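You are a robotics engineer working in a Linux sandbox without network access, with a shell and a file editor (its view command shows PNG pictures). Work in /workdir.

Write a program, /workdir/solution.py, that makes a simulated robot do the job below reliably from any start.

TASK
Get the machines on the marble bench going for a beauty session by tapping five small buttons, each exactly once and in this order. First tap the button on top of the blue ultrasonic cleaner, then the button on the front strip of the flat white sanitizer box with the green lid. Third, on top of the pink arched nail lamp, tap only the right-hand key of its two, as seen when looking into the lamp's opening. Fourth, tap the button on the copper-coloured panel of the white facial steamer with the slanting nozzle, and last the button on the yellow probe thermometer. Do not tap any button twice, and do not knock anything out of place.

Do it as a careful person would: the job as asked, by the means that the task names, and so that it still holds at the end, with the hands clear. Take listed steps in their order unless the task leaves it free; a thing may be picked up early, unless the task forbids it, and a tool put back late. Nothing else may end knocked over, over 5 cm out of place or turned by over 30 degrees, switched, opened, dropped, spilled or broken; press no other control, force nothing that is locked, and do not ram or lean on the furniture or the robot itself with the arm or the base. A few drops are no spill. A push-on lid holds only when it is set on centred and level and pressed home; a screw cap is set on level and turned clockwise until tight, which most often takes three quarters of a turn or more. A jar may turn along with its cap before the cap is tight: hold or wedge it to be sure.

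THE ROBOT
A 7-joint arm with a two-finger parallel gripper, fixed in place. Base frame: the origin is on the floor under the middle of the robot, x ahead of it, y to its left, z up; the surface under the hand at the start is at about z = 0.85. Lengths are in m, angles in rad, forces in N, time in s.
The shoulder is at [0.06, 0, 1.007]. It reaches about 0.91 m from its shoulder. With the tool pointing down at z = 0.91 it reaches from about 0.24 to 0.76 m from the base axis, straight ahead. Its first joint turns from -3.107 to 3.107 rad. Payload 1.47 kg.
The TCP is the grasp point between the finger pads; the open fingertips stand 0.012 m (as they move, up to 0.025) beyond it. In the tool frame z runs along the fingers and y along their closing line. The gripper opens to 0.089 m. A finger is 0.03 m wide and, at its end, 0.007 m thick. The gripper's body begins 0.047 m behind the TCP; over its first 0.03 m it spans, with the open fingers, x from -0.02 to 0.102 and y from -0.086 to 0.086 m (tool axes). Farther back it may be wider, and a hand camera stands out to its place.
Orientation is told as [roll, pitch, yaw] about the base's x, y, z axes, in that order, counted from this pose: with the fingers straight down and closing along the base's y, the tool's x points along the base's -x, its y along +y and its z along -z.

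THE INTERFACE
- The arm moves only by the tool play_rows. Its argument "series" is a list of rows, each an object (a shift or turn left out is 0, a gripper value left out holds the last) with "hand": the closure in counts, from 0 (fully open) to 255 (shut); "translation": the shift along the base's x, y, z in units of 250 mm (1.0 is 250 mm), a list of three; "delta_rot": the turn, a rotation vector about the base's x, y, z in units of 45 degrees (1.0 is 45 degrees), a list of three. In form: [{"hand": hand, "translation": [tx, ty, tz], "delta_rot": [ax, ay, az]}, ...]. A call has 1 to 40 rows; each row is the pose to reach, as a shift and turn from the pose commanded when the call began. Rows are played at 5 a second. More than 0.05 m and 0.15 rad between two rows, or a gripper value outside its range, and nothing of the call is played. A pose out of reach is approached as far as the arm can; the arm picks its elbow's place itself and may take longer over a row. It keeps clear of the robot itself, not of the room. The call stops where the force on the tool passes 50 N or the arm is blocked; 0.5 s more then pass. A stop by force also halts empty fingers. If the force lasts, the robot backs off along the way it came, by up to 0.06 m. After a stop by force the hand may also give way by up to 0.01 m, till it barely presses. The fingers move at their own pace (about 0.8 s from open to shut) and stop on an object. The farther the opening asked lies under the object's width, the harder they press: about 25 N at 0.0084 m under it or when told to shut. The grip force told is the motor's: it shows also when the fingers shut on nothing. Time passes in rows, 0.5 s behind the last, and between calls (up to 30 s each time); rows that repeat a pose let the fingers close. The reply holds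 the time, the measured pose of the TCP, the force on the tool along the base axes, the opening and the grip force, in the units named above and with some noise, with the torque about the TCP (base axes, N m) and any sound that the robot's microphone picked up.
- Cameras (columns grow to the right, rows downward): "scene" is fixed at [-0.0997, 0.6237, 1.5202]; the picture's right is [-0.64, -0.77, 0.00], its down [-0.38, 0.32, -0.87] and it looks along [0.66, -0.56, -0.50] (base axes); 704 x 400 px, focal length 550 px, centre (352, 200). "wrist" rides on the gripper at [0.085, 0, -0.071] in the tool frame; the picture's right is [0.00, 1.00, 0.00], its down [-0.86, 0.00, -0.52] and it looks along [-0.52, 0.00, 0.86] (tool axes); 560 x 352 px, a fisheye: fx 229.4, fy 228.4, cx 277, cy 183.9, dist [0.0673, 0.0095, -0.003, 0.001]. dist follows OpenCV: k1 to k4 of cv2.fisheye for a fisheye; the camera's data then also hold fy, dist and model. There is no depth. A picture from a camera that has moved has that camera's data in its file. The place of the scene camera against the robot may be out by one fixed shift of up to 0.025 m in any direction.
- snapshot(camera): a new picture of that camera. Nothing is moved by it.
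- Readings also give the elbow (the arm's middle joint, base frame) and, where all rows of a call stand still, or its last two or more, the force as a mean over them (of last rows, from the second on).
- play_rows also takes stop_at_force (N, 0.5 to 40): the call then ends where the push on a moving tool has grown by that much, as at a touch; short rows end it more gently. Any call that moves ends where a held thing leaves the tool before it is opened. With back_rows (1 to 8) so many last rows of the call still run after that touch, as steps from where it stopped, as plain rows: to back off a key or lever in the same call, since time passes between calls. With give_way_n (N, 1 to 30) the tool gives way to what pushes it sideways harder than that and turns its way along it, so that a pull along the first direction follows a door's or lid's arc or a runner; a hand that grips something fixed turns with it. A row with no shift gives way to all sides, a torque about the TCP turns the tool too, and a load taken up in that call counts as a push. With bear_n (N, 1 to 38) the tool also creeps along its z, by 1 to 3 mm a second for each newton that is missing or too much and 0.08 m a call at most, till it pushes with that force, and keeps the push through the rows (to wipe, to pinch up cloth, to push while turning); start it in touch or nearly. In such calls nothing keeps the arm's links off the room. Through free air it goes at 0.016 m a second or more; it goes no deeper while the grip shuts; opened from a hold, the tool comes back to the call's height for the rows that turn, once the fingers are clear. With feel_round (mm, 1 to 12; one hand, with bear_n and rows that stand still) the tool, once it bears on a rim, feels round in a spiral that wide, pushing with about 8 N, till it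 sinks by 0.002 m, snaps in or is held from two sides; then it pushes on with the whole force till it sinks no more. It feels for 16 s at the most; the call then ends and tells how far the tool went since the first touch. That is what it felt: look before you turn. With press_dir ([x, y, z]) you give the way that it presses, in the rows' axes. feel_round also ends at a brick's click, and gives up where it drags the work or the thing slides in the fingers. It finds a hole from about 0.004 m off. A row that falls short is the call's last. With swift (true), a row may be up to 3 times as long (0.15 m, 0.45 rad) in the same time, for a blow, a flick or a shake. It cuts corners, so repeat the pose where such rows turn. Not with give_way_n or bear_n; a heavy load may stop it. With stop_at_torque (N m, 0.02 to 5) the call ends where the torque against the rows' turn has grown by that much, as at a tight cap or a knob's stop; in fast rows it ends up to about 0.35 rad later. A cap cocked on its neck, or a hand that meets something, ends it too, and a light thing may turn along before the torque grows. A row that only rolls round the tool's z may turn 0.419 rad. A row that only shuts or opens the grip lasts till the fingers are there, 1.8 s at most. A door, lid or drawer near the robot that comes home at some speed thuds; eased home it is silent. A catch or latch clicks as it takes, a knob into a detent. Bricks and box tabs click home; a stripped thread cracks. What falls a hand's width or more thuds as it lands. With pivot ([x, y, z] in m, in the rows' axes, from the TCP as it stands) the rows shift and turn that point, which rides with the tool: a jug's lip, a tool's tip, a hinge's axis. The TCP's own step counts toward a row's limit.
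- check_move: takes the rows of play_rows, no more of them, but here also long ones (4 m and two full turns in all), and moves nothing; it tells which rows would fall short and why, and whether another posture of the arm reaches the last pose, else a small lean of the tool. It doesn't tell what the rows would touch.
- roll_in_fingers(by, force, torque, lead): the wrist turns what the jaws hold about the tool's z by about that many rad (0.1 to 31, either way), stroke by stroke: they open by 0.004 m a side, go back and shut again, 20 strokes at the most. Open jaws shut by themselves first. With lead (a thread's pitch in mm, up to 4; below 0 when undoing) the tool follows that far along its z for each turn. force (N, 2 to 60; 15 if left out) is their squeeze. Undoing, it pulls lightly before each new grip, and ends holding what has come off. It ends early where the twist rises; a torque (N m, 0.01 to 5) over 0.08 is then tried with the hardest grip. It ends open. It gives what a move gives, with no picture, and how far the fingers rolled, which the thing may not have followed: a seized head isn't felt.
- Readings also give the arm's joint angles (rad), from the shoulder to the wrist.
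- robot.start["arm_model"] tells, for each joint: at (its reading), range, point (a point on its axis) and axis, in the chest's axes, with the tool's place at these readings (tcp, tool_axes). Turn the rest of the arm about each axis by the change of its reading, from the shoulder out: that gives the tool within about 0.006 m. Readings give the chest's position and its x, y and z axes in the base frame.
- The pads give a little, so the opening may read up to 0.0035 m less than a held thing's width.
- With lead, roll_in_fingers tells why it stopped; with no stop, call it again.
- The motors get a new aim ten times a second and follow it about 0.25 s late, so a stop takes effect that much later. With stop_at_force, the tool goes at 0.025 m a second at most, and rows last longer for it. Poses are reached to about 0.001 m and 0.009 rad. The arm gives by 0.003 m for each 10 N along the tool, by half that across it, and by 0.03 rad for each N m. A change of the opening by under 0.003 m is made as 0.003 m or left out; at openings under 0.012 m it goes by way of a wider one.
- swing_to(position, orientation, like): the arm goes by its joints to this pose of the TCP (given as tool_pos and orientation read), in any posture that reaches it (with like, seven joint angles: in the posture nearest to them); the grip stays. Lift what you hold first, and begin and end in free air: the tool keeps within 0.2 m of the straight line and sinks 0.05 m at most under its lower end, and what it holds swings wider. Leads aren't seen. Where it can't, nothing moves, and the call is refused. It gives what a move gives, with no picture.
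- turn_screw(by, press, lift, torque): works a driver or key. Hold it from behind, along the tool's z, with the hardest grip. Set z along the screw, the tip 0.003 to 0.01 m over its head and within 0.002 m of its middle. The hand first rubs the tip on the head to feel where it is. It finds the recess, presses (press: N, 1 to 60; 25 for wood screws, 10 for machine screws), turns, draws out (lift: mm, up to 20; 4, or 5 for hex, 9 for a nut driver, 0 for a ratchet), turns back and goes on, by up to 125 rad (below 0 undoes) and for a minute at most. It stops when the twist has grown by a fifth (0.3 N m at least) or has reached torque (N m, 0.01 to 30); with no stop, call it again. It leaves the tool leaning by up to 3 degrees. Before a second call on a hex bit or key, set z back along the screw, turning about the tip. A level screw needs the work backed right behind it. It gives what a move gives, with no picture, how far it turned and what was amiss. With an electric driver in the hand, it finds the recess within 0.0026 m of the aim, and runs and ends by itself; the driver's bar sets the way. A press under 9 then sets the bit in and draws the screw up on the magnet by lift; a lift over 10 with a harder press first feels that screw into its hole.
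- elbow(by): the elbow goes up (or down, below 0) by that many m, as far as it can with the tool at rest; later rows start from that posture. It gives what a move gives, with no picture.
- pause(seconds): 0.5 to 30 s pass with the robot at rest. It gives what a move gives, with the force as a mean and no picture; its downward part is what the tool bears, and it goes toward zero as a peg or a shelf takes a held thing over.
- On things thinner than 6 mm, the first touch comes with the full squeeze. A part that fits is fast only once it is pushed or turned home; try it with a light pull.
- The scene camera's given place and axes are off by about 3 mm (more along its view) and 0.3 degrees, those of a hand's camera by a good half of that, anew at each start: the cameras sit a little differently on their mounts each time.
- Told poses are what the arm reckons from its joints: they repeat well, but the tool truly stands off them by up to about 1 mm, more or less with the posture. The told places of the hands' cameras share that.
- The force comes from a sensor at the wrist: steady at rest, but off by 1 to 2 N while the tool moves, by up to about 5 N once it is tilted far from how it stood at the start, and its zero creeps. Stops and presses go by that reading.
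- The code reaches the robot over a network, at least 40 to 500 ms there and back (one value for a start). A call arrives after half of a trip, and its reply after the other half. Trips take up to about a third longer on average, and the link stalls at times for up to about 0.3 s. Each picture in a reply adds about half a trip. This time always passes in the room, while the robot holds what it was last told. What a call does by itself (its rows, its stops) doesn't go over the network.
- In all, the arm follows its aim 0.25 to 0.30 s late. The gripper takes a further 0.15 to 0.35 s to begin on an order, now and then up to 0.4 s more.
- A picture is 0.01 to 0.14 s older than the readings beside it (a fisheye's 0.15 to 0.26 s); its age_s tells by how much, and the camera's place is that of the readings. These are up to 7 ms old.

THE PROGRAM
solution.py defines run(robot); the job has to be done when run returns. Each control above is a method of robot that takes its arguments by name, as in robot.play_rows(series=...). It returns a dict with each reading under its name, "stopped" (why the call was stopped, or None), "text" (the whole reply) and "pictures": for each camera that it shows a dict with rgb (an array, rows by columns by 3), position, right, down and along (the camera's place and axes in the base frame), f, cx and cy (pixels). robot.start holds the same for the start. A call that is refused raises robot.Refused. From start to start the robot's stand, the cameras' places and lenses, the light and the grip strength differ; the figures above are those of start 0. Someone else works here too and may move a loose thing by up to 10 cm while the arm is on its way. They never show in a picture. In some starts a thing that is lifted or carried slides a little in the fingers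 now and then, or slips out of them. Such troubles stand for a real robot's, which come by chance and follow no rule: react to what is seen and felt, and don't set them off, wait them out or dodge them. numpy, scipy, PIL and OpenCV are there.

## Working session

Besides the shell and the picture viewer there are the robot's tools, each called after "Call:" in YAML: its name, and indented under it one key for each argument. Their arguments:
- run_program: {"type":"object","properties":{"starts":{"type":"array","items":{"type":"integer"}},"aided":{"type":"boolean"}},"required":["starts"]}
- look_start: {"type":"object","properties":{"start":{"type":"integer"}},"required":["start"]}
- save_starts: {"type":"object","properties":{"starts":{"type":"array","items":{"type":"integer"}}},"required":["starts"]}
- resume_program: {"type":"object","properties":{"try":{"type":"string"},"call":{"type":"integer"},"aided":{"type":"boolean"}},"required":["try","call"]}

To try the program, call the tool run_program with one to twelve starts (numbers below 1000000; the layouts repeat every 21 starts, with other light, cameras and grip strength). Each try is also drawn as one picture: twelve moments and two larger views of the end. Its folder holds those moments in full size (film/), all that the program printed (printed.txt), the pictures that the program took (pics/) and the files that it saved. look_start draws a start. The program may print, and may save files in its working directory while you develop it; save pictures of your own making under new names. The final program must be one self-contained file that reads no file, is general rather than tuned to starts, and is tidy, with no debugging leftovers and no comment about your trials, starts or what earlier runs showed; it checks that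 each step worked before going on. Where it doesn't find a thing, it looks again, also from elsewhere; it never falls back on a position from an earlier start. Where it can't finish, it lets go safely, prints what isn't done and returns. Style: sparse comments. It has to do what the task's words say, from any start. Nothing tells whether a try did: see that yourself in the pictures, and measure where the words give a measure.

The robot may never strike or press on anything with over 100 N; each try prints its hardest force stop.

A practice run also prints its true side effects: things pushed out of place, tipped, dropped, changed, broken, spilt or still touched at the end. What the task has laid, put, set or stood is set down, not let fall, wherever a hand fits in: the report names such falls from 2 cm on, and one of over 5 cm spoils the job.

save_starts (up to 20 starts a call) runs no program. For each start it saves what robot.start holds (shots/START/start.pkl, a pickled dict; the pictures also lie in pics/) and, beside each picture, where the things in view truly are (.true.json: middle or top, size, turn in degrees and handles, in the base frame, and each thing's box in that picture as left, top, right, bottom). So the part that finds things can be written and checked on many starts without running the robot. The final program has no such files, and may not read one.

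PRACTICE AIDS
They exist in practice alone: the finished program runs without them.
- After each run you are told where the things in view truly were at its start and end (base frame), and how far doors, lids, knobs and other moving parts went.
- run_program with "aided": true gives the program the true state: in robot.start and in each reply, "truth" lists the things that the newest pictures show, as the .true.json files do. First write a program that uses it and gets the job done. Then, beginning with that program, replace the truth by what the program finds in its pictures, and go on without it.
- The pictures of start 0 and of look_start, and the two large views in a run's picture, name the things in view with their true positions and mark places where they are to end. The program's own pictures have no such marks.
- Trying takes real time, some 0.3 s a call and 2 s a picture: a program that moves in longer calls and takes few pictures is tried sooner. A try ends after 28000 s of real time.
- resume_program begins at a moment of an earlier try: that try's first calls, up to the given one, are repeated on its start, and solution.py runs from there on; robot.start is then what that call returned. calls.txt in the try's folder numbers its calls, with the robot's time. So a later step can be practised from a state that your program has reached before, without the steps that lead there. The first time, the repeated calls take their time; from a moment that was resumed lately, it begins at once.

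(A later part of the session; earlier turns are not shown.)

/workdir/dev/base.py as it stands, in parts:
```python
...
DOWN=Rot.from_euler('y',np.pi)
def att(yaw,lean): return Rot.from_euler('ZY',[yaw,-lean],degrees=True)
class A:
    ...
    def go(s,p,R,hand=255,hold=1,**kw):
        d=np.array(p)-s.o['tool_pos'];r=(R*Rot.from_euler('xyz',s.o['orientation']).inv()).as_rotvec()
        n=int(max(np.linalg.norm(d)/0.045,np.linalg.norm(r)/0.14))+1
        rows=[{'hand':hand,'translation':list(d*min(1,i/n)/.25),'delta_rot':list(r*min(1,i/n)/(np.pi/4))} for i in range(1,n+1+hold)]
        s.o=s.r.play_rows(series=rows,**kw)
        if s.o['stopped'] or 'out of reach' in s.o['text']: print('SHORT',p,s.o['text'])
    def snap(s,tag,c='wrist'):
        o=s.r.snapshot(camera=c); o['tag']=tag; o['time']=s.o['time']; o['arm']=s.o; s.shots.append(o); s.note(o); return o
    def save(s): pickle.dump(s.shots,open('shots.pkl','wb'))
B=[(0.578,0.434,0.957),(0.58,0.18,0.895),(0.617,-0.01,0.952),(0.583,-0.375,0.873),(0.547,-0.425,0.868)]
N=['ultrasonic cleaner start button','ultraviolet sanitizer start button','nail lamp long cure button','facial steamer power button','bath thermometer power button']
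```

View /workdir/dev/v.png

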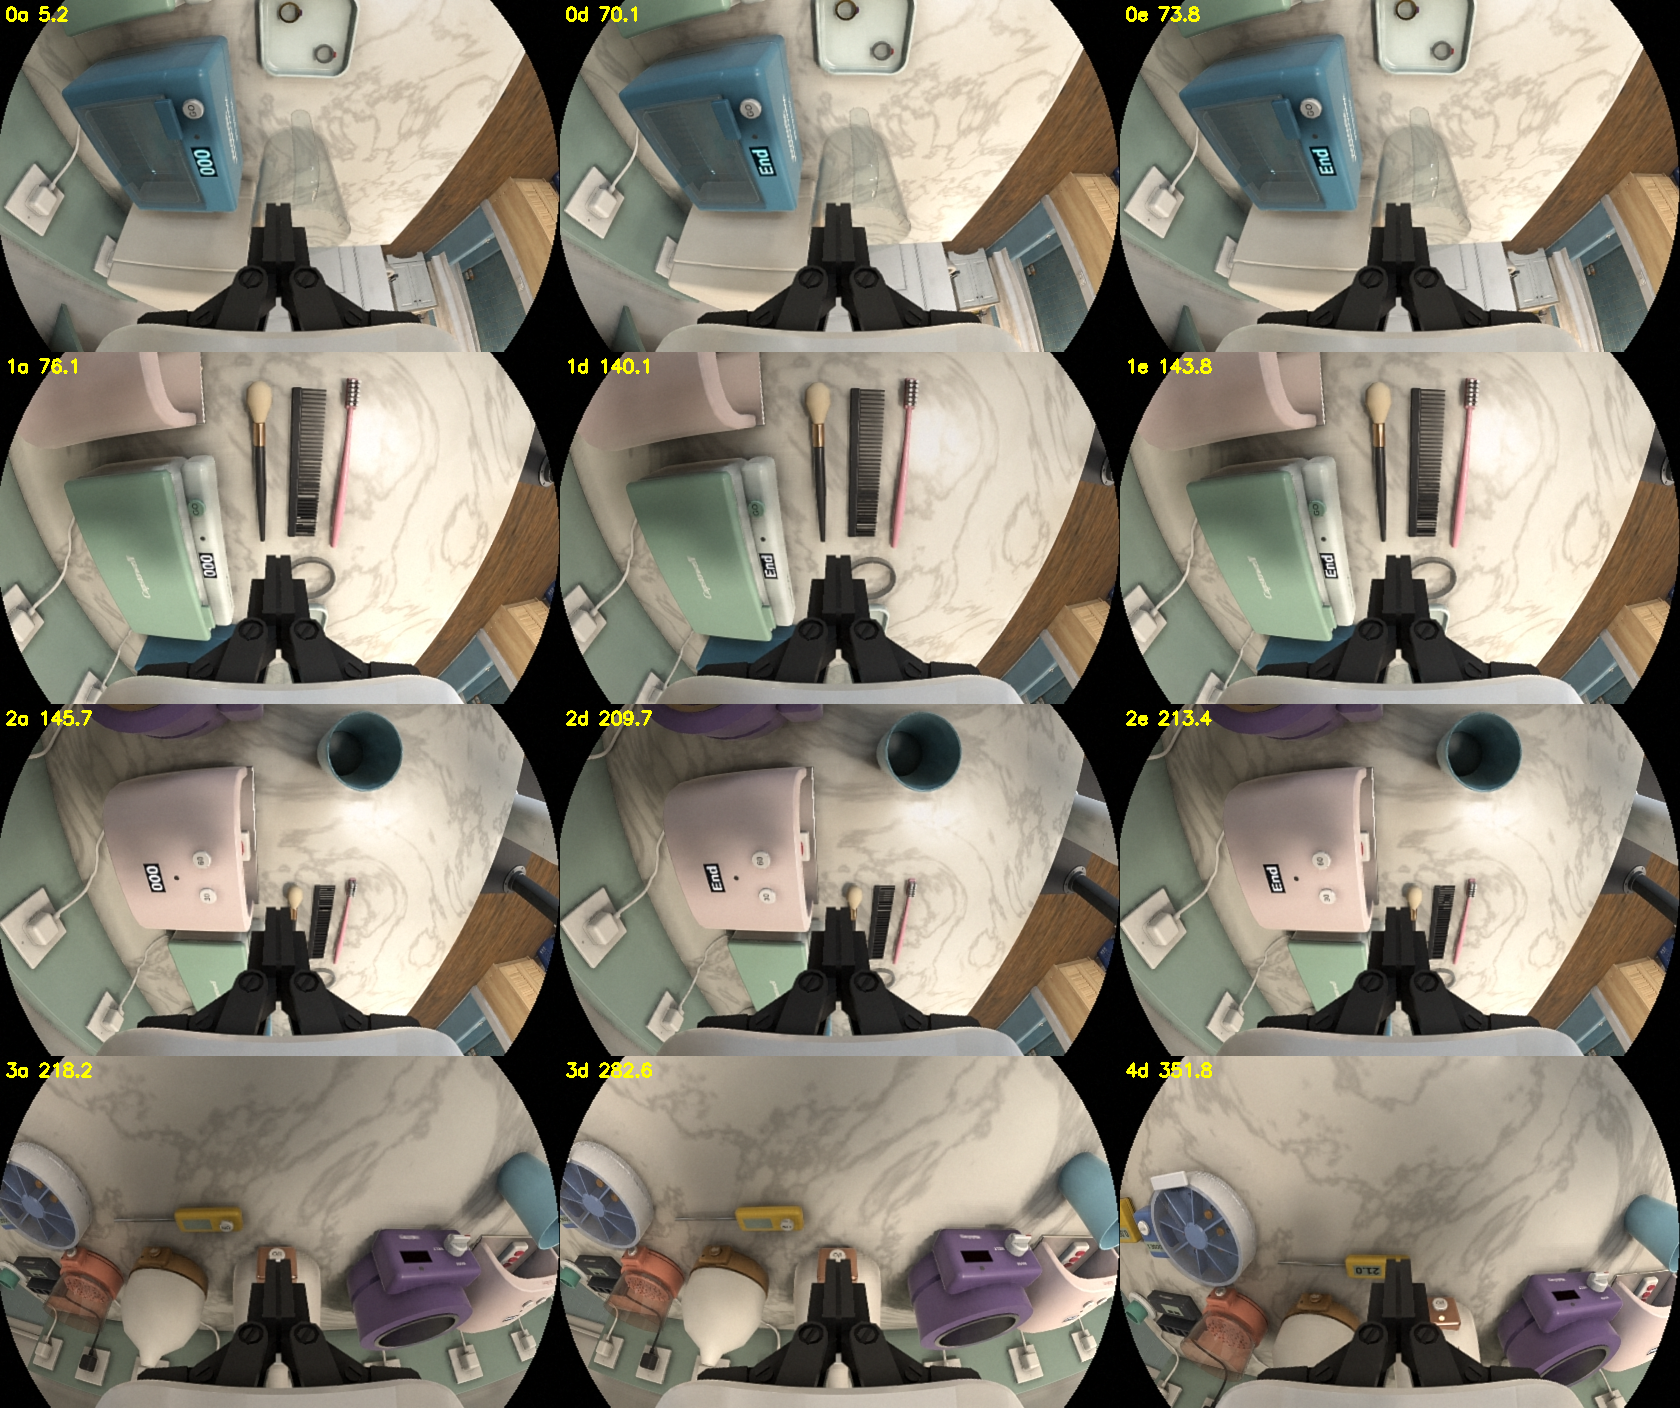

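Call:
run_program:
  starts: [2,3]
  aided: true

```text
start 2: the program ran to its end; ended at 224 s after 90 calls; force stops 0; side effects: none; picture: runs/006_start2/film.png
truly, at the start (base frame, m): ultrasonic cleaner start button middle [0.578, 0.434, 0.955], slid to -0.0 (shut 0.0, open 0.003); nail lamp long cure button middle [0.617, -0.01, 0.95], slid to -0.0 (shut 0.0, open 0.003); facial steamer power button middle [0.585, -0.375, 0.873], slid to -0.0 (shut 0.0, open 0.003); bath thermometer power button middle [0.547, -0.425, 0.866], slid to -0.0 (shut 0.0, open 0.003); rinse cup middle [0.472, -0.105, 0.893], turned -90.0 degrees; nail lamp short cure button middle [0.617, 0.03, 0.95], slid to -0.0 (shut 0.0, open 0.003); toothbrush middle [0.437, 0.156, 0.858], turned -90.0 degrees; wax warmer dial middle [0.553, -0.174, 0.886], turned to 0.0 degrees (shut 0.0, open 180.0); comb middle [0.477, 0.155, 0.852], turned -90.0 degrees; powder brush middle [0.522, 0.156, 0.862], turned -90.0 degrees; nail lamp middle [0.65, 0.01, 0.898], turned -90.0 degrees; gel nail stand middle [0.627, 0.01, 0.865], turned 0.0 degrees
truly, at the end (base frame, m): nail lamp long cure button middle [0.617, -0.01, 0.95], slid to -0.0 (shut 0.0, open 0.003); facial steamer power button middle [0.585, -0.375, 0.873], slid to -0.0 (shut 0.0, open 0.003); bath thermometer power button middle [0.546, -0.423, 0.866], slid to -0.0 (shut 0.0, open 0.003); bath thermometer middle [0.546, -0.486, 0.856], turned -90.0 degrees; scent diffuser power button middle [0.589, -0.522, 0.866], slid to -0.0 (shut 0.0, open 0.003); facial steamer middle [0.66, -0.375, 0.958], turned -90.0 degrees; diffuser cover middle [0.652, -0.525, 0.934], turned -90.0 degrees; vitamin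 tablet middle [0.497, -0.62, 0.866], turned -90.0 degrees; scent diffuser middle [0.65, -0.525, 0.888], turned -90.0 degrees; vitamin tablet middle [0.476, -0.629, 0.866], turned -90.0 degrees; pill dispenser lid middle [0.498, -0.65, 0.887], turned to -0.0 degrees (shut 0.0, open 105.0); pill tray middle [0.497, -0.65, 0.867], turned to -0.0 degrees (shut 0.0, open 360.0); wax warmer dial middle [0.553, -0.174, 0.886], turned to 0.0 degrees (shut 0.0, open 180.0); pill dispenser middle [0.497, -0.674, 0.867], turned -90.0 degrees; makeup brush washer power button middle [0.591, -0.667, 0.867], slid to -0.0 (shut 0.0, open 0.003); wax warmer middle [0.645, -0.2, 0.899], turned -90.0 degrees
truly, parts that move: ultrasonic cleaner start button slides from 0 (shut) to 3 (open) mm: -0 at the start, -0 to 1.8 on the way, -0 at the end; nail lamp long cure button slides from 0 (shut) to 3 (open) mm: -0 at the start, -0 to 2.4 on the way, -0 at the end; facial steamer power button slides from 0 (shut) to 3 (open) mm: -0 at the start, -0 to -0 on the way, -0 at the end; bath thermometer power button slides from 0 (shut) to 3 (open) mm: -0 at the start, -0 to 2.4 on the way, -0 at the end; nail lamp short cure button slides from 0 (shut) to 3 (open) mm: -0 at the start, -0 to -0 on the way, -0 at the end; wax warmer dial turns from 0 (shut) to 180 (open) degrees: 0 at the start, 0 to 0 on the way, 0 at the end; ultraviolet sanitizer lid turns from 0 (shut) to 105 (open) degrees: -0 at the start, -0 to -0 on the way, -0 at the end; ultrasonic cleaner lid turns from 0 (shut) to 105 (open) degrees: -0 at the start, -0 to -0 on the way, -0 at the end
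0 s2F5:1c/12/3.9s s2F5:1c/-/3.4s s2F7:1c/12/4.1s s1F5:1c/23/6.3s s1F7:1c/-/6.5s s4F5:2c/-/2.2s s2F3:1c/10/3.7s pos4:0c/-/2.3s pos6:0c/-/2.3s pos8:1c/-/2.3s
1 s2F5:1c/11/4.0s s2F5:1c/11/4.0s s2F7:1c/12/4.2s s1F5:1c/22/6.7s s1F7:1c/22/6.0s s4F5:1c/-/2.2s s2F3:1c/10/3.6s pos4:0c/-/2.1s pos6:1c/-/2.1s pos8:1c/-/2.1s
2 s2F5:1c/12/3.9s s2F5:1c/12/4.0s s2F7:1c/12/4.0s s1F5:1c/22/6.2s s1F7:1c/22/6.1s s4F5:1c/-/2.2s s2F3:1c/11/4.0s pos4:0c/-/2.1s pos6:1c/-/2.1s pos8:1c/-/2.1s
4 s2F5:1c/12/4.0s s2F5:1c/12/4.2s s2F7:1c/12/4.0s s1F5:1c/23/6.3s s1F7:1c/24/6.4s s4F5:1c/-/2.3s s2F3:1c/11/3.8s pos4:0c/-/2.2s pos6:1c/-/2.1s pos8:1c/-/2.2s

start 3: the program ran to its end; ended at 199 s after 90 calls; force stops 0; side effects: none; picture: runs/006_start3/film.png
truly, at the start (base frame, m): ultrasonic cleaner start button middle [0.578, 0.484, 0.955], slid to -0.0 (shut 0.0, open 0.003); nail lamp long cure button middle [0.617, 0.04, 0.95], slid to -0.0 (shut 0.0, open 0.003); bath thermometer power button middle [0.547, -0.375, 0.866], slid to -0.0 (shut 0.0, open 0.003); rinse cup middle [0.472, -0.055, 0.893], turned -90.0 degrees; nail lamp short cure button middle [0.617, 0.08, 0.95], slid to -0.0 (shut 0.0, open 0.003); toothbrush middle [0.437, 0.206, 0.858], turned -90.0 degrees; wax warmer dial middle [0.553, -0.124, 0.886], turned to 0.0 degrees (shut 0.0, open 180.0)
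truly, at the end (base frame, m): nail lamp long cure button middle [0.617, 0.04, 0.95], slid to -0.0 (shut 0.0, open 0.003); facial steamer power button middle [0.585, -0.325, 0.873], slid to -0.0 (shut 0.0, open 0.003); bath thermometer power button middle [0.548, -0.375, 0.866], slid to -0.0 (shut 0.0, open 0.003); bath thermometer middle [0.548, -0.438, 0.856], turned -90.0 degrees; scent diffuser power button middle [0.589, -0.472, 0.866], slid to -0.0 (shut 0.0, open 0.003); facial steamer middle [0.66, -0.325, 0.958], turned -90.0 degrees; diffuser cover middle [0.652, -0.475, 0.934], turned -90.0 degrees; scent diffuser middle [0.65, -0.475, 0.888], turned -90.0 degrees; vitamin tablet middle [0.497, -0.57, 0.866], turned -90.0 degrees; vitamin tablet middle [0.476, -0.579, 0.866], turned -90.0 degrees; pill dispenser lid middle [0.498, -0.6, 0.887], turned to -0.0 degrees (shut 0.0, open 105.0); pill tray middle [0.497, -0.6, 0.867], turned to -0.0 degrees (shut 0.0, open 360.0); wax warmer dial middle [0.553, -0.124, 0.886], turned to 0.0 degrees (shut 0.0, open 180.0); pill dispenser middle [0.497, -0.624, 0.867], turned -90.0 degrees; wax warmer middle [0.645, -0.15, 0.899], turned -90.0 degrees; makeup brush washer power button middle [0.591, -0.617, 0.867], slid to -0.0 (shut 0.0, open 0.003)
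truly, parts that move: ultrasonic cleaner start button slides from 0 (shut) to 3 (open) mm: -0 at the start, -0 to 2.3 on the way, -0 at the end; nail lamp long cure button slides from 0 (shut) to 3 (open) mm: -0 at the start, -0 to 1.9 on the way, -0 at the end; bath thermometer power button slides from 0 (shut) to 3 (open) mm: -0 at the start, -0 to 1.7 on the way, -0 at the end; nail lamp short cure button slides from 0 (shut) to 3 (open) mm: -0 at the start, -0 to -0 on the way, -0 at the end; wax warmer dial turns from 0 (shut) to 180 (open) degrees: 0 at the start, 0 to 0 on the way, 0 at the end; ultraviolet sanitizer lid turns from 0 (shut) to 105 (open) degrees: -0 at the start, -0 to -0 on the way, -0 at the end; ultrasonic cleaner lid turns from 0 (shut) to 105 (open) degrees: -0 at the start, -0 to -0 on the way, -0 at the end; hot towel cabinet switch slides from 0 (shut) to 16 (open) mm: 0 at the start, 0 to 0 on the way, 0 at the end
0 s2F5:1c/12/3.8s s2F5:1c/12/3.8s s2F7:1c/-/3.1s s1F5:1c/20/5.6s s1F7:1c/23/6.1s s4F5:1c/-/1.9s s2F3:1c/11/3.6s pos4:0c/-/1.9s pos6:1c/-/1.8s pos8:1c/-/2.0s
1 s2F5:1c/11/3.7s s2F5:1c/11/3.5s s2F7:1c/12/3.8s s1F5:1c/20/5.5s s1F7:1c/21/5.6s s4F5:1c/-/1.9s s2F3:1c/9/3.1s pos4:0c/-/1.8s pos6:1c/-/1.8s pos8:1c/-/1.8s
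2 s2F5:1c/11/3.5s s2F5:1c/11/3.6s s2F7:1c/12/3.7s s1F5:1c/21/5.5s s1F7:1c/22/5.7s s4F5:1c/-/1.9s s2F3:1c/9/3.2s pos4:0c/-/1.9s pos6:1c/-/1.8s pos8:1c/-/1.8s
4 s2F5:1c/11/3.6s s2F5:1c/12/3.8s s2F7:1c/12/3.8s s1F5:1c/20/5.4s s1F7:1c/23/6.0s s4F5:1c/-/1.9s s2F3:1c/10/3.2s pos4:0c/-/1.8s pos6:1c/-/1.8s pos8:1c/-/2.6s
```

```bash
cd /workdir; cp dev/base.py solution.py; cat >> solution.py <<'E'
def run(robot):
    a=A(robot); rng=np.random.default_rng(1)
    a.o=robot.swing_to(position=[0.45,0.3,1.15],orientation=[0,0,np.pi/2],like=[0.6,0,0,1.3,0,1.8,2.2])
    for i,R,c,d in [(0,att(90,20),[.015,0,.025],[0,0,-1]),(0,att(90,8),[.010,0,.025],[0,0,-1]),(1,att(90,0),[0,-.005,.025],[0,0,-1]),(2,att(90,0),[0,0,.025],[0,0,-1]),(4,att(0,0),[0,0,.025],[0,0,-1])]:
        b=np.array(B[i])+[0,a.off,0]; d=np.array(d,float)
        p=b-(R*DOWN).apply(c)
        look=p+[-0.07,0,0.09]
        if i==4: a.go([0.47,look[1],1.09],R)
        a.go(look,R); a.go(p-0.02*d,R)
        for step,F,L in [(2,5,30),(4,5,24),(4,5,36),(1,5,28)]:
            out='';ex=[]
            for k in range(14):
                e=np.r_[rng.uniform(-.002,.002,2),rng.uniform(-.001,.001)]
                a.go(p+e-0.012*d,R); n=L//step
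                if 'heard' in a.o: out+='!'
                rows=[{'translation':list(d*step*0.001*k/.25)} for k in range(1,n+1)]+[{'translation':list(d*(L-20)*0.001/.25)}]
                a.o=robot.play_rows(series=rows,stop_at_force=F,back_rows=1)
                m=a.o.get('heard','').count('click'); out+=str(m)
                if a.o.get('heard')!='click': ex.append((np.round(e*1000,1).tolist(),a.o.get('heard')))
            print(i,np.round(R.as_euler('xyz',degrees=True)),step,F,L,out,ex)
        a.go(p-0.02*d,R); a.go(look,R)
E
```

```text
(no output)
```

Call:
run_program:
  starts: [2]
  aided: true

```text
start 2: the program ran to its end; ended at 1504 s after 582 calls; force stops 0; side effects: none; picture: runs/007_start2/film.png
truly, at the start (base frame, m): ultrasonic cleaner start button middle [0.578, 0.434, 0.955], slid to -0.0 (shut 0.0, open 0.003); nail lamp long cure button middle [0.617, -0.01, 0.95], slid to -0.0 (shut 0.0, open 0.003); facial steamer power button middle [0.585, -0.375, 0.873], slid to -0.0 (shut 0.0, open 0.003); bath thermometer power button middle [0.547, -0.425, 0.866], slid to -0.0 (shut 0.0, open 0.003); rinse cup middle [0.472, -0.105, 0.893], turned -90.0 degrees; nail lamp short cure button middle [0.617, 0.03, 0.95], slid to -0.0 (shut 0.0, open 0.003); toothbrush middle [0.437, 0.156, 0.858], turned -90.0 degrees; wax warmer dial middle [0.553, -0.174, 0.886], turned to 0.0 degrees (shut 0.0, open 180.0); comb middle [0.477, 0.155, 0.852], turned -90.0 degrees; powder brush middle [0.522, 0.156, 0.862], turned -90.0 degrees; nail lamp middle [0.65, 0.01, 0.898], turned -90.0 degrees; gel nail stand middle [0.627, 0.01, 0.865], turned 0.0 degrees
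truly, at the end (base frame, m): nail lamp long cure button middle [0.617, -0.01, 0.95], slid to -0.0 (shut 0.0, open 0.003); facial steamer power button middle [0.585, -0.375, 0.873], slid to -0.0 (shut 0.0, open 0.003); bath thermometer power button middle [0.521, -0.391, 0.866], slid to -0.0 (shut 0.0, open 0.003); bath thermometer middle [0.53, -0.452, 0.856], turned -82.0 degrees; scent diffuser power button middle [0.589, -0.522, 0.866], slid to -0.0 (shut 0.0, open 0.003); facial steamer middle [0.66, -0.375, 0.958], turned -90.0 degrees; diffuser cover middle [0.652, -0.525, 0.934], turned -90.0 degrees; vitamin tablet middle [0.497, -0.62, 0.866], turned -90.0 degrees; scent diffuser middle [0.65, -0.525, 0.888], turned -90.0 degrees; vitamin tablet middle [0.476, -0.629, 0.866], turned -90.0 degrees; pill dispenser lid middle [0.498, -0.65, 0.887], turned to -0.0 degrees (shut 0.0, open 105.0); pill tray middle [0.497, -0.65, 0.867], turned to -0.0 degrees (shut 0.0, open 360.0); wax warmer dial middle [0.553, -0.174, 0.886], turned to 0.0 degrees (shut 0.0, open 180.0); pill dispenser middle [0.497, -0.674, 0.867], turned -90.0 degrees; wax warmer middle [0.645, -0.2, 0.899], turned -90.0 degrees; makeup brush washer power button middle [0.591, -0.667, 0.867], slid to -0.0 (shut 0.0, open 0.003)
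truly, parts that move: ultrasonic cleaner start button slides from 0 (shut) to 3 (open) mm: -0 at the start, -0 to 1.8 on the way, -0 at the end; nail lamp long cure button slides from 0 (shut) to 3 (open) mm: -0 at the start, -0 to 2.4 on the way, -0 at the end; facial steamer power button slides from 0 (shut) to 3 (open) mm: -0 at the start, -0 to -0 on the way, -0 at the end; bath thermometer power button slides from 0 (shut) to 3 (open) mm: -0 at the start, -0 to 2.6 on the way, -0 at the end; nail lamp short cure button slides from 0 (shut) to 3 (open) mm: -0 at the start, -0 to -0 on the way, -0 at the end; wax warmer dial turns from 0 (shut) to 180 (open) degrees: 0 at the start, 0 to 0 on the way, 0 at the end; ultraviolet sanitizer lid turns from 0 (shut) to 105 (open) degrees: -0 at the start, -0 to -0 on the way, -0 at the end; ultrasonic cleaner lid turns from 0 (shut) to 105 (open) degrees: -0 at the start, -0 to -0 on the way, -0 at the end
.  90.] 2 5 30 11111111111111 []
0 [  0. -20.  90.] 4 5 24 11222122122121 [([-1.4, 1.3, 0.4], 'click, click'), ([1.1, -1.2, 0.6], 'click, click'), ([-1.2, -1.7, 0.7], 'click, click'), ([-0.9, -2.0, 0.3], 'click, click'), ([0.9, 1.3, -0.4], 'click, click'), ([1.9, -1.4, -0.0], 'click, click'), ([1.6, -0.3, 0.2], 'click, click'), ([1.3, 1.5, 0.3], 'click, click')]
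0 [  0. -20.  90.] 4 5 36 22212222221212 [([1.3, -1.7, 0.7], 'click, click'), ([-1.3, -0.5, -0.4], 'click, click'), ([0.8, -1.3, -0.2], 'click, click'), ([-1.6, 0.5, -0.2], 'click, click'), ([0.9, 0.6, -0.1], 'click, click'), ([1.5, 0.5, 0.6], 'click, click'), ([-0.6, 0.2, -0.6], 'click, click'), ([2.0, -1.0, -0.5], 'click, click'), ([-1.7, -1.0, 0.5], 'click, click'), ([-0.3, 0.7, -0.1], 'click, click'), ([-0.5, -0.2, -0.3], 'click, click')]
0 [  0. -20.  90.] 1 5 28 11111111111111 []
0 [ 0. -8. 90.] 2 5 30 22221111222212 [([-1.2, 2.0, 0.5], 'click, click'), ([-0.6, 0.6, -0.2], 'click, click'), ([-0.5, 0.0, -1.0], 'click, click'), ([-0.0, 1.9, -0.4], 'click, click'), ([-0.5, 1.0, -0.9], 'click, click'), ([-0.2, -0.5, -0.0], 'click, click'), ([-1.5, -1.1, 0.1], 'click, click'), ([-0.4, 1.2, 0.2], 'click, click'), ([-0.8, 1.1, -0.5], 'click, click')]
0 [ 0. -8. 90.] 4 5 24 21221122112222 [([-1.7, 1.9, 0.1], 'click, click'), ([-1.9, -1.3, 0.3], 'click, click'), ([0.3, -1.4, 0.9], 'click, click'), ([-1.8, -1.3, -0.6], 'click, click'), ([0.1, -0.2, 0.9], 'click, click'), ([-1.5, -0.6, -0.8], 'click, click'), ([0.4, -1.0, -0.5], 'click, click'), ([-0.8, -1.6, 0.5], 'click, click'), ([0.6, 0.4, -0.9], 'click, click')]
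0 [ 0. -8. 90.] 4 5 36 22211111121112 [([-0.3, 0.7, -0.7], 'click, click'), ([-0.5, -1.9, -0.8], 'click, click'), ([-1.1, -0.3, -0.1], 'click, click'), ([-1.5, -0.1, -0.8], 'click, click'), ([-1.9, -1.7, 0.9], 'click, click')]
0 [ 0. -8. 90.] 1 5 28 11111111111111 []
1 [ 0.  0. 90.] 2 5 30 11111111111111 []
1 [ 0.  0. 90.] 4 5 24 11111111111111 []
1 [ 0.  0. 90.] 4 5 36 11111111111111 []
1 [ 0.  0. 90.] 1 5 28 11111111111111 []
2 [ 0.  0. 90.] 2 5 30 11111111111111 []
2 [ 0.  0. 90.] 4 5 24 11111111111111 []
2 [ 0.  0. 90.] 4 5 36 11111111111111 []
2 [ 0.  0. 90.] 1 5 28 11111111111111 []
4 [0. 0. 0.] 2 5 30 11111111111111 []
4 [0. 0. 0.] 4 5 24 11111111111111 []
4 [0. 0. 0.] 4 5 36 11111111111111 []
4 [0. 0. 0.] 1 5 28 11111111000000 [([0.4, -1.1, 0.4], None), ([-1.5, 0.7, 0.3], None), ([-2.0, 0.0, 0.5], None), ([1.0, 0.8, 0.8], None), ([1.0, 1.7, -0.2], None), ([-1.9, -1.3, -0.4], None)]
```

```bash
cd /workdir; cp dev/base.py solution.py; cat >> solution.py <<'E'
def run(robot):
    a=A(robot); rng=np.random.default_rng(1)
    a.o=robot.swing_to(position=[0.45,0.3,1.15],orientation=[0,0,np.pi/2],like=[0.6,0,0,1.3,0,1.8,2.2])
    nc=lambda:str(a.o.get('heard','').count('click'))
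    for i,R,c,d in [(0,att(90,8),[.010,0,.025],[0,0,-1]),(0,att(90,20),[.015,0,.025],[0,0,-1]),(0,att(60,30),[.015,0,.025],[0,0,-1])]:
        b=np.array(B[i])+[0,a.off,0]; d=np.array(d,float)
        p=b-(R*DOWN).apply(c)
        look=p+[-0.07,0,0.09]
        a.go(look,R); a.go(p-0.02*d,R); print(a.o['joint angles'])
        row=lambda mm:{'translation':list(d*mm*0.001/.25)}
        for step,mode in [(4,'split'),(2,'split'),(4,'slowback'),(2,'slowback'),(4,'fast'),(1,'split')]:
            out=[];L=32
            for k in range(10):
                e=np.r_[rng.uniform(-.002,.002,2),rng.uniform(-.001,.001)]
                a.go(p+e-0.012*d,R); n=L//step
                rows=[row(step*k) for k in range(1,n+1)]
                if mode=='split':
                    a.o=robot.play_rows(series=rows,stop_at_force=5); s=nc()+f"({(a.o['tool_pos']-p)@d*1000:.1f},{a.o['ft_force'][2]})"
                    a.o=robot.play_rows(series=[row(-20)]); s+=nc()
                elif mode=='fast':
                    a.o=robot.play_rows(series=rows+[row(L-20)],stop_at_force=5,back_rows=1); s=nc()
                else:
                    a.o=robot.play_rows(series=rows+[row(L-x) for x in (1,2,4,6,9,13,20)],stop_at_force=5,back_rows=7); s=nc()
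                out.append(s)
            print(step,mode,' '.join(out))
        a.go(p-0.02*d,R); a.go(look,R)
E
```

```text
(no output)
```

Call:
run_program:
  starts: [2]
  aided: true

```text
start 2: the program ran to its end; ended at 1069 s after 463 calls; force stops 0; side effects: none; picture: runs/008_start2/film.png
truly, at the start (base frame, m): ultrasonic cleaner start button middle [0.578, 0.434, 0.955], slid to -0.0 (shut 0.0, open 0.003); nail lamp long cure button middle [0.617, -0.01, 0.95], slid to -0.0 (shut 0.0, open 0.003); facial steamer power button middle [0.585, -0.375, 0.873], slid to -0.0 (shut 0.0, open 0.003); bath thermometer power button middle [0.547, -0.425, 0.866], slid to -0.0 (shut 0.0, open 0.003); rinse cup middle [0.472, -0.105, 0.893], turned -90.0 degrees; nail lamp short cure button middle [0.617, 0.03, 0.95], slid to -0.0 (shut 0.0, open 0.003); toothbrush middle [0.437, 0.156, 0.858], turned -90.0 degrees; wax warmer dial middle [0.553, -0.174, 0.886], turned to 0.0 degrees (shut 0.0, open 180.0); comb middle [0.477, 0.155, 0.852], turned -90.0 degrees; powder brush middle [0.522, 0.156, 0.862], turned -90.0 degrees; nail lamp middle [0.65, 0.01, 0.898], turned -90.0 degrees; gel nail stand middle [0.627, 0.01, 0.865], turned 0.0 degrees
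truly, at the end (base frame, m): ultrasonic cleaner start button middle [0.578, 0.434, 0.955], slid to -0.0 (shut 0.0, open 0.003); facial steamer power button middle [0.585, -0.375, 0.873], slid to -0.0 (shut 0.0, open 0.003); bath thermometer power button middle [0.547, -0.425, 0.866], slid to -0.0 (shut 0.0, open 0.003); ultrasonic cleaner lid middle [0.649, 0.498, 0.955], turned to -0.0 degrees (shut 0.0, open 105.0); measuring jug middle [0.482, 0.565, 0.922], turned -90.0 degrees; finger ring middle [0.457, 0.422, 0.857], turned -90.0 degrees; finger ring middle [0.497, 0.378, 0.857], turned -90.0 degrees; trinket dish middle [0.477, 0.4, 0.857], turned -90.0 degrees; ultrasonic cleaner middle [0.638, 0.5, 0.901], turned -90.0 degrees; bangle middle [0.462, 0.3, 0.854], turned 0.0 degrees; hot towel cabinet switch middle [0.542, 0.703, 1.036], slid to 0.0 (shut 0.0, open 0.016); ultraviolet sanitizer lid middle [0.651, 0.251, 0.909], turned to -0.0 degrees (shut 0.0, open 105.0); ultraviolet sanitizer middle [0.64, 0.25, 0.876], turned -90.0 degrees; comb middle [0.477, 0.155, 0.852], turned -90.0 degrees; toothbrush middle [0.437, 0.156, 0.858], turned -90.0 degrees; hot towel cabinet door middle [0.539, 0.78, 0.957], turned to 0.0 degrees (shut 0.0, open 88.0)
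truly, parts that move: ultrasonic cleaner start button slides from 0 (shut) to 3 (open) mm: -0 at the start, -0 to 1.9 on the way, -0 at the end; nail lamp long cure button slides from 0 (shut) to 3 (open) mm: -0 at the start, -0 to -0 on the way, -0 at the end; facial steamer power button slides from 0 (shut) to 3 (open) mm: -0 at the start, -0 to -0 on the way, -0 at the end; bath thermometer power button slides from 0 (shut) to 3 (open) mm: -0 at the start, -0 to -0 on the way, -0 at the end; nail lamp short cure button slides from 0 (shut) to 3 (open) mm: -0 at the start, -0 to -0 on the way, -0 at the end; wax warmer dial turns from 0 (shut) to 180 (open) degrees: 0 at the start, 0 to 0 on the way, 0 at the end; ultraviolet sanitizer lid turns from 0 (shut) to 105 (open) degrees: -0 at the start, -0 to -0 on the way, -0 at the end; ultrasonic cleaner lid turns from 0 (shut) to 105 (open) degrees: -0 at the start, -0 to -0 on the way, -0 at the end
[0.555, 0.747, 0.22, 0.906, -0.042, 1.414, 2.285]
4 split 2(2.9,2.1)0 2(2.7,2.3)0 2(2.6,1.9)0 1(2.6,2.3)0 2(2.8,2.6)0 1(3.0,2.2)0 2(2.6,2.2)0 1(2.7,2.2)0 2(2.7,2.0)0 1(2.6,1.9)0
2 split 2(3.0,2.4)0 2(2.8,2.3)0 2(2.7,2.6)0 1(2.8,2.1)0 1(2.7,2.4)0 2(2.9,2.6)0 2(2.8,2.3)0 1(2.7,2.5)0 1(2.9,2.5)0 1(2.6,2.0)0
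4 slowback 1 1 2 1 1 2 1 2 2 2
2 slowback 1 1 2 1 1 1 1 2 1 2
4 fast 1 2 1 2 1 2 2 1 1 1
1 split 1(3.0,2.4)0 1(3.1,1.6)0 1(3.2,2.5)0 1(2.9,1.9)0 1(3.3,2.4)0 1(3.1,2.2)0 1(3.1,2.8)0 1(3.0,2.0)0 1(3.2,2.5)0 1(3.3,2.7)0
[0.586, 0.576, 0.042, 1.216, 0.284, 1.164, 2.1]
4 split 2(3.6,2.3)0 1(3.6,1.8)0 1(3.5,1.9)0 1(3.7,2.0)0 2(3.7,2.2)0 2(3.6,2.0)0 2(3.6,2.2)0 2(3.5,2.0)0 2(3.7,2.0)0 2(3.7,1.6)0
2 split 1(3.3,2.2)0 1(4.0,2.2)0 1(3.8,2.2)0 1(3.7,1.6)0 1(3.9,2.5)0 1(3.7,2.2)0 1(3.5,2.2)0 1(3.6,2.0)0 1(3.6,2.7)0 1(3.6,2.3)0
4 slowback 2 2 2 1 2 2 1 2 1 2
2 slowback 1 1 1 1 1 1 1 1 1 1
4 fast 2 2 1 2 2 1 2 2 1 2
1 split 1(3.6,2.0)0 1(3.6,1.7)0 1(3.8,1.9)0 1(3.6,2.0)0 1(3.8,2.1)0 1(3.7,2.0)0 1(3.7,2.0)0 1(3.8,2.2)0 1(3.8,1.8)0 1(3.7,2.3)0
[0.672, 0.358, -0.019, 1.653, 0.325, 0.665, 2.545]
4 split 2(3.6,2.9)0 1(3.1,2.5)0 1(3.6,2.9)0 1(3.7,2.8)0 1(3.9,2.9)0 1(3.8,2.9)0 1(3.6,2.5)0 1(2.7,1.9)0 1(3.7,2.8)0 1(3.8,2.9)0
2 split 1(3.7,3.1)0 0(2.6,1.6)0 1(3.1,2.4)0 1(3.7,2.8)0 1(3.8,3.2)0 1(3.9,2.9)0 1(3.8,2.8)0 1(3.7,3.1)0 1(3.7,2.9)0 1(3.6,2.7)0
4 slowback 1 1 1 1 1 1 1 1 1 1
2 slowback 1 1 1 1 1 1 1 1 1 1
4 fast 1 1 1 1 1 1 1 1 1 2
1 split 1(3.9,2.8)0 1(3.8,2.7)0 1(3.3,2.4)0 1(3.6,2.5)0 1(3.7,2.5)0 1(3.8,2.8)0 1(3.8,3.0)0 1(3.8,2.5)0 1(4.1,2.7)0 0(2.7,1.8)0
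```

```bash
cd /workdir; cp dev/base.py solution.py; cat >> solution.py <<'E'
def wrist_dist(p,R):
    z=(R*DOWN).apply([0,0,1]); v=p-0.247*z-np.array([0.06,0,1.007]); ax=v@z
    return np.hypot(ax,np.linalg.norm(v-ax*z)-0.076)
def run(robot):
    a=A(robot); rng=np.random.default_rng(int(abs(robot.start['tool_pos'][0])*1e4))
    a.o=robot.swing_to(position=[0.42,-0.25,1.2],orientation=list(att(0,25).as_euler('xyz')),like=[-0.6,0,0,1.4,0,1.4,2.5])
    a.o=robot.play_rows(series=[{'hand':255}]); a.snap('R')
    a.go([0.47,0.28,1.2],att(60,25)); a.snap('L')
    for i,yaw in enumerate([90,90,60,0,0]):
        b=np.array(a.T[N[i]]['handles'][0]) if N[i] in a.T else np.array(B[i])+[0,a.off,0]
        d=np.array([1.,0,0] if i==3 else [0,0,-1.])
        def plan(b):
            if i==3:
                R=att(0,15); return R,b+[0,0,.002]-(R*DOWN).apply([-.015,0,.025])
            for lean in (0,15,20,25,30,35):
                R=att(yaw,lean); p=b-(R*DOWN).apply([.015 if lean else 0,{0:-.002,1:-.005}.get(i,0),.025])
                if wrist_dist(p,R)<0.622: break
            return R,p
        R,p=plan(b)
        look=p+R.apply([0,.05,0])+[0,0,max(0.09,1.02-b[2])]+np.r_[rng.uniform(-.008,.008,2),0]
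        if i==3: look+=[-0.05,0,0]
        a.go(look,R); a.snap(f'{i}a'); q4=[a.o['joint angles'][3]]
        if N[i] in a.T: R,p=plan(np.array(a.T[N[i]]['handles'][0]))
        hover=p+([-.02,0,.075] if i==3 else [0,0,.037])
        a.go(hover+rng.uniform(-.002,.002,3),R); a.snap(f'{i}b'); q4+=[a.o['joint angles'][3]]
        if i==3: a.go(p-0.02*d,R)
        f0=np.array(a.o['ft_force'])
        a.go(p-0.002*d,R,stop_at_force=6); q4+=[a.o['joint angles'][3]]
        row=lambda mm:{'translation':list(d*mm*0.001/.25)}
        out=[]
        for k in range(8):
            F=-(np.array(a.o['ft_force'])-f0)@d
            out.append(f"{(a.o['tool_pos']-p)@d*1000:.1f}:{F:.1f}"+(f"[{a.o['heard']}]" if 'heard' in a.o else ''))
            if 'heard' in a.o or F>10: break
            a.o=robot.play_rows(series=[row(2*j/3) for j in (1,2,3)])
        a.o=robot.play_rows(series=[row(x) for x in (.7,1.4,0,-3,-10,-26)])
        print(i,q4,' '.join(out),a.o.get('heard',''))
        a.go(look,R); a.snap(f'{i}d')
    for s in a.shots: s['off']=a.off
    a.save()
E
cp solution.py dev/collect.py
```

```text
(no output)
```

Call:
run_program:
  starts: [1,4,5,6,8,9,11,12,13,15,17,18]
  aided: true

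```text
start 1: the program ran to its end; ended at 73 s after 64 calls; force stops 0; side effects: none; picture: runs/009_start1/film.png
truly, at the start (base frame, m): ultrasonic cleaner start button middle [0.578, 0.384, 0.955], slid to -0.0 (shut 0.0, open 0.003); ultraviolet sanitizer start button middle [0.58, 0.13, 0.893], slid to -0.0 (shut 0.0, open 0.003); nail lamp long cure button middle [0.617, -0.06, 0.95], slid to -0.0 (shut 0.0, open 0.003); rinse cup middle [0.472, -0.155, 0.893], turned -90.0 degrees
truly, at the end (base frame, m): ultrasonic cleaner start button middle [0.578, 0.384, 0.955], slid to -0.0 (shut 0.0, open 0.003); ultraviolet sanitizer start button middle [0.58, 0.13, 0.893], slid to -0.0 (shut 0.0, open 0.003); nail lamp long cure button middle [0.617, -0.06, 0.95], slid to -0.0 (shut 0.0, open 0.003); facial steamer power button middle [0.586, -0.425, 0.873], slid to -0.0 (shut 0.0, open 0.003); bath thermometer power button middle [0.547, -0.475, 0.866], slid to -0.0 (shut 0.0, open 0.003); facial steamer middle [0.661, -0.425, 0.958], turned -90.0 degrees; bath thermometer middle [0.547, -0.538, 0.856], turned -90.0 degrees; diffuser cover middle [0.652, -0.575, 0.934], turned -90.0 degrees; scent diffuser power button middle [0.589, -0.572, 0.866], slid to -0.0 (shut 0.0, open 0.003); scent diffuser middle [0.65, -0.575, 0.888], turned -90.0 degrees; wax warmer middle [0.645, -0.25, 0.899], turned -90.0 degrees; wax warmer dial middle [0.553, -0.224, 0.886], turned to 0.0 degrees (shut 0.0, open 180.0); vitamin tablet middle [0.497, -0.67, 0.866], turned -90.0 degrees; vitamin tablet middle [0.518, -0.679, 0.866], turned -90.0 degrees; vitamin tablet middle [0.476, -0.679, 0.866], turned -90.0 degrees; pill dispenser lid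 middle [0.498, -0.7, 0.887], turned to -0.0 degrees (shut 0.0, open 105.0)
truly, parts that move: ultrasonic cleaner start button slides from 0 (shut) to 3 (open) mm: -0 at the start, -0 to 1.8 on the way, -0 at the end; ultraviolet sanitizer start button slides from 0 (shut) to 3 (open) mm: -0 at the start, -0 to 2.7 on the way, -0 at the end; nail lamp long cure button slides from 0 (shut) to 3 (open) mm: -0 at the start, -0 to 2.8 on the way, -0 at the end; wax warmer dial turns from 0 (shut) to 180 (open) degrees: 0 at the start, 0 to 0 on the way, 0 at the end; nail lamp short cure button slides from 0 (shut) to 3 (open) mm: -0 at the start, -0 to -0 on the way, -0 at the end; facial steamer power button slides from 0 (shut) to 3 (open) mm: -0 at the start, -0 to 2.6 on the way, -0 at the end; bath thermometer power button slides from 0 (shut) to 3 (open) mm: -0 at the start, -0 to 2.7 on the way, -0 at the end; ultrasonic cleaner lid turns from 0 (shut) to 105 (open) degrees: -0 at the start, -0 to -0 on the way, -0 at the end
0 [1.005, 0.949, 1.073] -2.7:0.5 -0.8:0.4 1.4:0.6 2.0:1.9 3.6:3.4[click] 
1 [1.815, 1.794, 1.85] -2.3:0.2 -0.2:0.2 1.2:1.6 2.8:2.5 4.0:3.8[click] 
2 [1.635, 1.522, 1.613] -2.9:0.3 -0.4:0.2 1.3:0.6 2.4:1.7 4.3:2.9[click] 
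3 [1.639, 1.484, 1.543] -1.6:0.4 0.3:1.6 2.0:2.8[click] 
4 [0.728, 0.897, 0.998] -2.2:0.5 -0.5:0.2 1.4:0.2 3.2:1.6 4.3:2.7[click]

start 4: the program ran to its end; ended at 91 s after 63 calls; force stops 0; side effects: none; picture: runs/009_start4/film.png
truly, at the start (base frame, m): ultrasonic cleaner start button middle [0.578, 0.384, 0.955], slid to -0.0 (shut 0.0, open 0.003); ultraviolet sanitizer start button middle [0.58, 0.13, 0.893], slid to -0.0 (shut 0.0, open 0.003); nail lamp long cure button middle [0.617, -0.06, 0.95], slid to -0.0 (shut 0.0, open 0.003); facial steamer power button middle [0.585, -0.425, 0.873], slid to -0.0 (shut 0.0, open 0.003); bath thermometer power button middle [0.547, -0.475, 0.866], slid to -0.0 (shut 0.0, open 0.003); bangle middle [0.462, 0.25, 0.854], turned 0.0 degrees; toothbrush middle [0.437, 0.106, 0.858], turned -90.0 degrees; comb middle [0.477, 0.105, 0.852], turned -90.0 degrees; finger ring middle [0.457, 0.372, 0.857], turned -90.0 degrees; finger ring middle [0.497, 0.328, 0.857], turned -90.0 degrees; trinket dish middle [0.477, 0.35, 0.857], turned -90.0 degrees
truly, at the end (base frame, m): ultraviolet sanitizer start button middle [0.58, 0.13, 0.893], slid to -0.0 (shut 0.0, open 0.003); nail lamp long cure button middle [0.617, -0.06, 0.95], slid to -0.0 (shut 0.0, open 0.003); facial steamer power button middle [0.586, -0.425, 0.873], slid to -0.0 (shut 0.0, open 0.003); bath thermometer power button middle [0.547, -0.475, 0.866], slid to -0.0 (shut 0.0, open 0.003); facial steamer middle [0.661, -0.425, 0.958], turned -90.0 degrees; bath thermometer middle [0.547, -0.538, 0.856], turned -90.0 degrees; diffuser cover middle [0.652, -0.575, 0.934], turned -90.0 degrees; scent diffuser power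 button middle [0.589, -0.572, 0.866], slid to -0.0 (shut 0.0, open 0.003); scent diffuser middle [0.65, -0.575, 0.888], turned -90.0 degrees; wax warmer middle [0.645, -0.25, 0.899], turned -90.0 degrees; wax warmer dial middle [0.553, -0.224, 0.886], turned to 0.0 degrees (shut 0.0, open 180.0); vitamin tablet middle [0.497, -0.67, 0.866], turned -90.0 degrees; vitamin tablet middle [0.518, -0.679, 0.866], turned -90.0 degrees; vitamin tablet middle [0.476, -0.679, 0.866], turned -90.0 degrees; pill dispenser lid middle [0.498, -0.7, 0.887], turned to -0.0 degrees (shut 0.0, open 105.0); rinse cup middle [0.472, -0.155, 0.893], turned -90.0 degrees
truly, parts that move: ultrasonic cleaner start button slides from 0 (shut) to 3 (open) mm: -0 at the start, -0 to 2.6 on the way, -0 at the end; ultraviolet sanitizer start button slides from 0 (shut) to 3 (open) mm: -0 at the start, -0 to 2.2 on the way, -0 at the end; nail lamp long cure button slides from 0 (shut) to 3 (open) mm: -0 at the start, -0 to 2.8 on the way, -0 at the end; facial steamer power button slides from 0 (shut) to 3 (open) mm: -0 at the start, -0 to 2.7 on the way, -0 at the end; bath thermometer power button slides from 0 (shut) to 3 (open) mm: -0 at the start, -0 to 3 on the way, -0 at the end; wax warmer dial turns from 0 (shut) to 180 (open) degrees: 0 at the start, 0 to 0 on the way, 0 at the end; nail lamp short cure button slides from 0 (shut) to 3 (open) mm: -0 at the start, -0 to -0 on the way, -0 at the end; ultrasonic cleaner lid turns from 0 (shut) to 105 (open) degrees: -0 at the start, -0 to -0 on the way, -0 at the end
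0 [0.96, 0.944, 1.075] -2.8:0.0 -0.5:0.2 0.7:1.4 1.9:2.7 3.1:4.4[click] 
1 [1.801, 1.787, 1.861] -2.1:0.4 0.1:0.2 0.9:1.9 2.6:3.6[click] 
2 [1.623, 1.532, 1.616] -2.3:0.1 -0.4:0.1 0.7:2.1 2.1:3.7 3.3:5.0[click] 
3 [1.63, 1.497, 1.543] -2.0:0.0 -0.6:0.1 1.8:1.6 3.8:2.6[click] 
4 [0.808, 0.906, 1.011] -1.2:0.0 0.4:0.1 2.0:1.4 3.5:3.5[click]

start 5: the program ran to its end; ended at 82 s after 62 calls; force stops 0; side effects: none; picture: runs/009_start5/film.png
truly, at the start (base frame, m): ultrasonic cleaner start button middle [0.578, 0.434, 0.955], slid to -0.0 (shut 0.0, open 0.003); ultraviolet sanitizer start button middle [0.58, 0.18, 0.893], slid to -0.0 (shut 0.0, open 0.003); facial steamer power button middle [0.585, -0.375, 0.873], slid to -0.0 (shut 0.0, open 0.003); rinse cup middle [0.472, -0.105, 0.893], turned -90.0 degrees; wax warmer dial middle [0.553, -0.174, 0.886], turned to 0.0 degrees (shut 0.0, open 180.0); bath thermometer middle [0.547, -0.488, 0.856], turned -90.0 degrees
truly, at the end (base frame, m): nail lamp long cure button middle [0.617, -0.01, 0.95], slid to -0.0 (shut 0.0, open 0.003); facial steamer power button middle [0.587, -0.375, 0.873], slid to -0.0 (shut 0.0, open 0.003); bath thermometer power button middle [0.547, -0.425, 0.866], slid to -0.0 (shut 0.0, open 0.003); facial steamer middle [0.662, -0.375, 0.958], turned -90.0 degrees; bath thermometer middle [0.547, -0.488, 0.856], turned -90.0 degrees; diffuser cover middle [0.652, -0.525, 0.934], turned -90.0 degrees; scent diffuser power button middle [0.589, -0.522, 0.866], slid to -0.0 (shut 0.0, open 0.003); wax warmer middle [0.645, -0.2, 0.899], turned -90.0 degrees; wax warmer dial middle [0.553, -0.174, 0.886], turned to 0.0 degrees (shut 0.0,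 open 180.0); scent diffuser middle [0.65, -0.525, 0.888], turned -90.0 degrees; vitamin tablet middle [0.497, -0.62, 0.866], turned -90.0 degrees; vitamin tablet middle [0.518, -0.629, 0.866], turned -90.0 degrees; rinse cup middle [0.472, -0.105, 0.893], turned -90.0 degrees; facial steamer cord middle [0.814, -0.375, 0.871]; vitamin tablet middle [0.476, -0.629, 0.866], turned -90.0 degrees; pill dispenser lid middle [0.498, -0.65, 0.887], turned to -0.0 degrees (shut 0.0, open 105.0)
truly, parts that move: ultrasonic cleaner start button slides from 0 (shut) to 3 (open) mm: -0 at the start, -0 to 2.8 on the way, -0 at the end; ultraviolet sanitizer start button slides from 0 (shut) to 3 (open) mm: -0 at the start, -0 to 2.3 on the way, -0 at the end; facial steamer power button slides from 0 (shut) to 3 (open) mm: -0 at the start, -0 to 3 on the way, -0 at the end; wax warmer dial turns from 0 (shut) to 180 (open) degrees: 0 at the start, 0 to 0 on the way, 0 at the end; nail lamp short cure button slides from 0 (shut) to 3 (open) mm: -0 at the start, -0 to -0 on the way, -0 at the end; nail lamp long cure button slides from 0 (shut) to 3 (open) mm: -0 at the start, -0 to 2 on the way, -0 at the end; bath thermometer power button slides from 0 (shut) to 3 (open) mm: -0 at the start, -0 to 2.3 on the way, -0 at the end; ultraviolet sanitizer lid turns from 0 (shut) to 105 (open) degrees: -0 at the start, -0 to -0 on the way, -0 at the end
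0 [1.183, 1.052, 1.171] -2.9:0.3 -1.0:0.3 0.5:1.9 1.5:3.1 3.2:4.4[click] 
1 [1.763, 1.717, 1.787] -2.5:-0.3 -0.2:-0.2 1.0:0.8 2.8:2.1[click] 
2 [1.627, 1.55, 1.634] -2.2:0.1 0.0:-0.3 0.8:1.5 2.4:3.1[click] 
3 [1.747, 1.67, 1.724] -1.8:0.1 0.1:0.2 1.8:1.6 3.5:2.7[click] 
4 [1.126, 1.204, 1.276] -2.3:-0.4 -0.6:-0.3 0.7:1.0 2.2:2.7[click]

start 6: the program ran to its end; ended at 89 s after 61 calls; force stops 0; side effects: none; picture: runs/009_start6/film.png
truly, at the start (base frame, m): ultrasonic cleaner start button middle [0.578, 0.484, 0.955], slid to -0.0 (shut 0.0, open 0.003); ultraviolet sanitizer start button middle [0.58, 0.23, 0.893], slid to -0.0 (shut 0.0, open 0.003); nail lamp long cure button middle [0.617, 0.04, 0.95], slid to -0.0 (shut 0.0, open 0.003); rinse cup middle [0.472, -0.055, 0.893], turned -90.0 degrees; wax warmer dial middle [0.553, -0.124, 0.886], turned to 0.0 degrees (shut 0.0, open 180.0)
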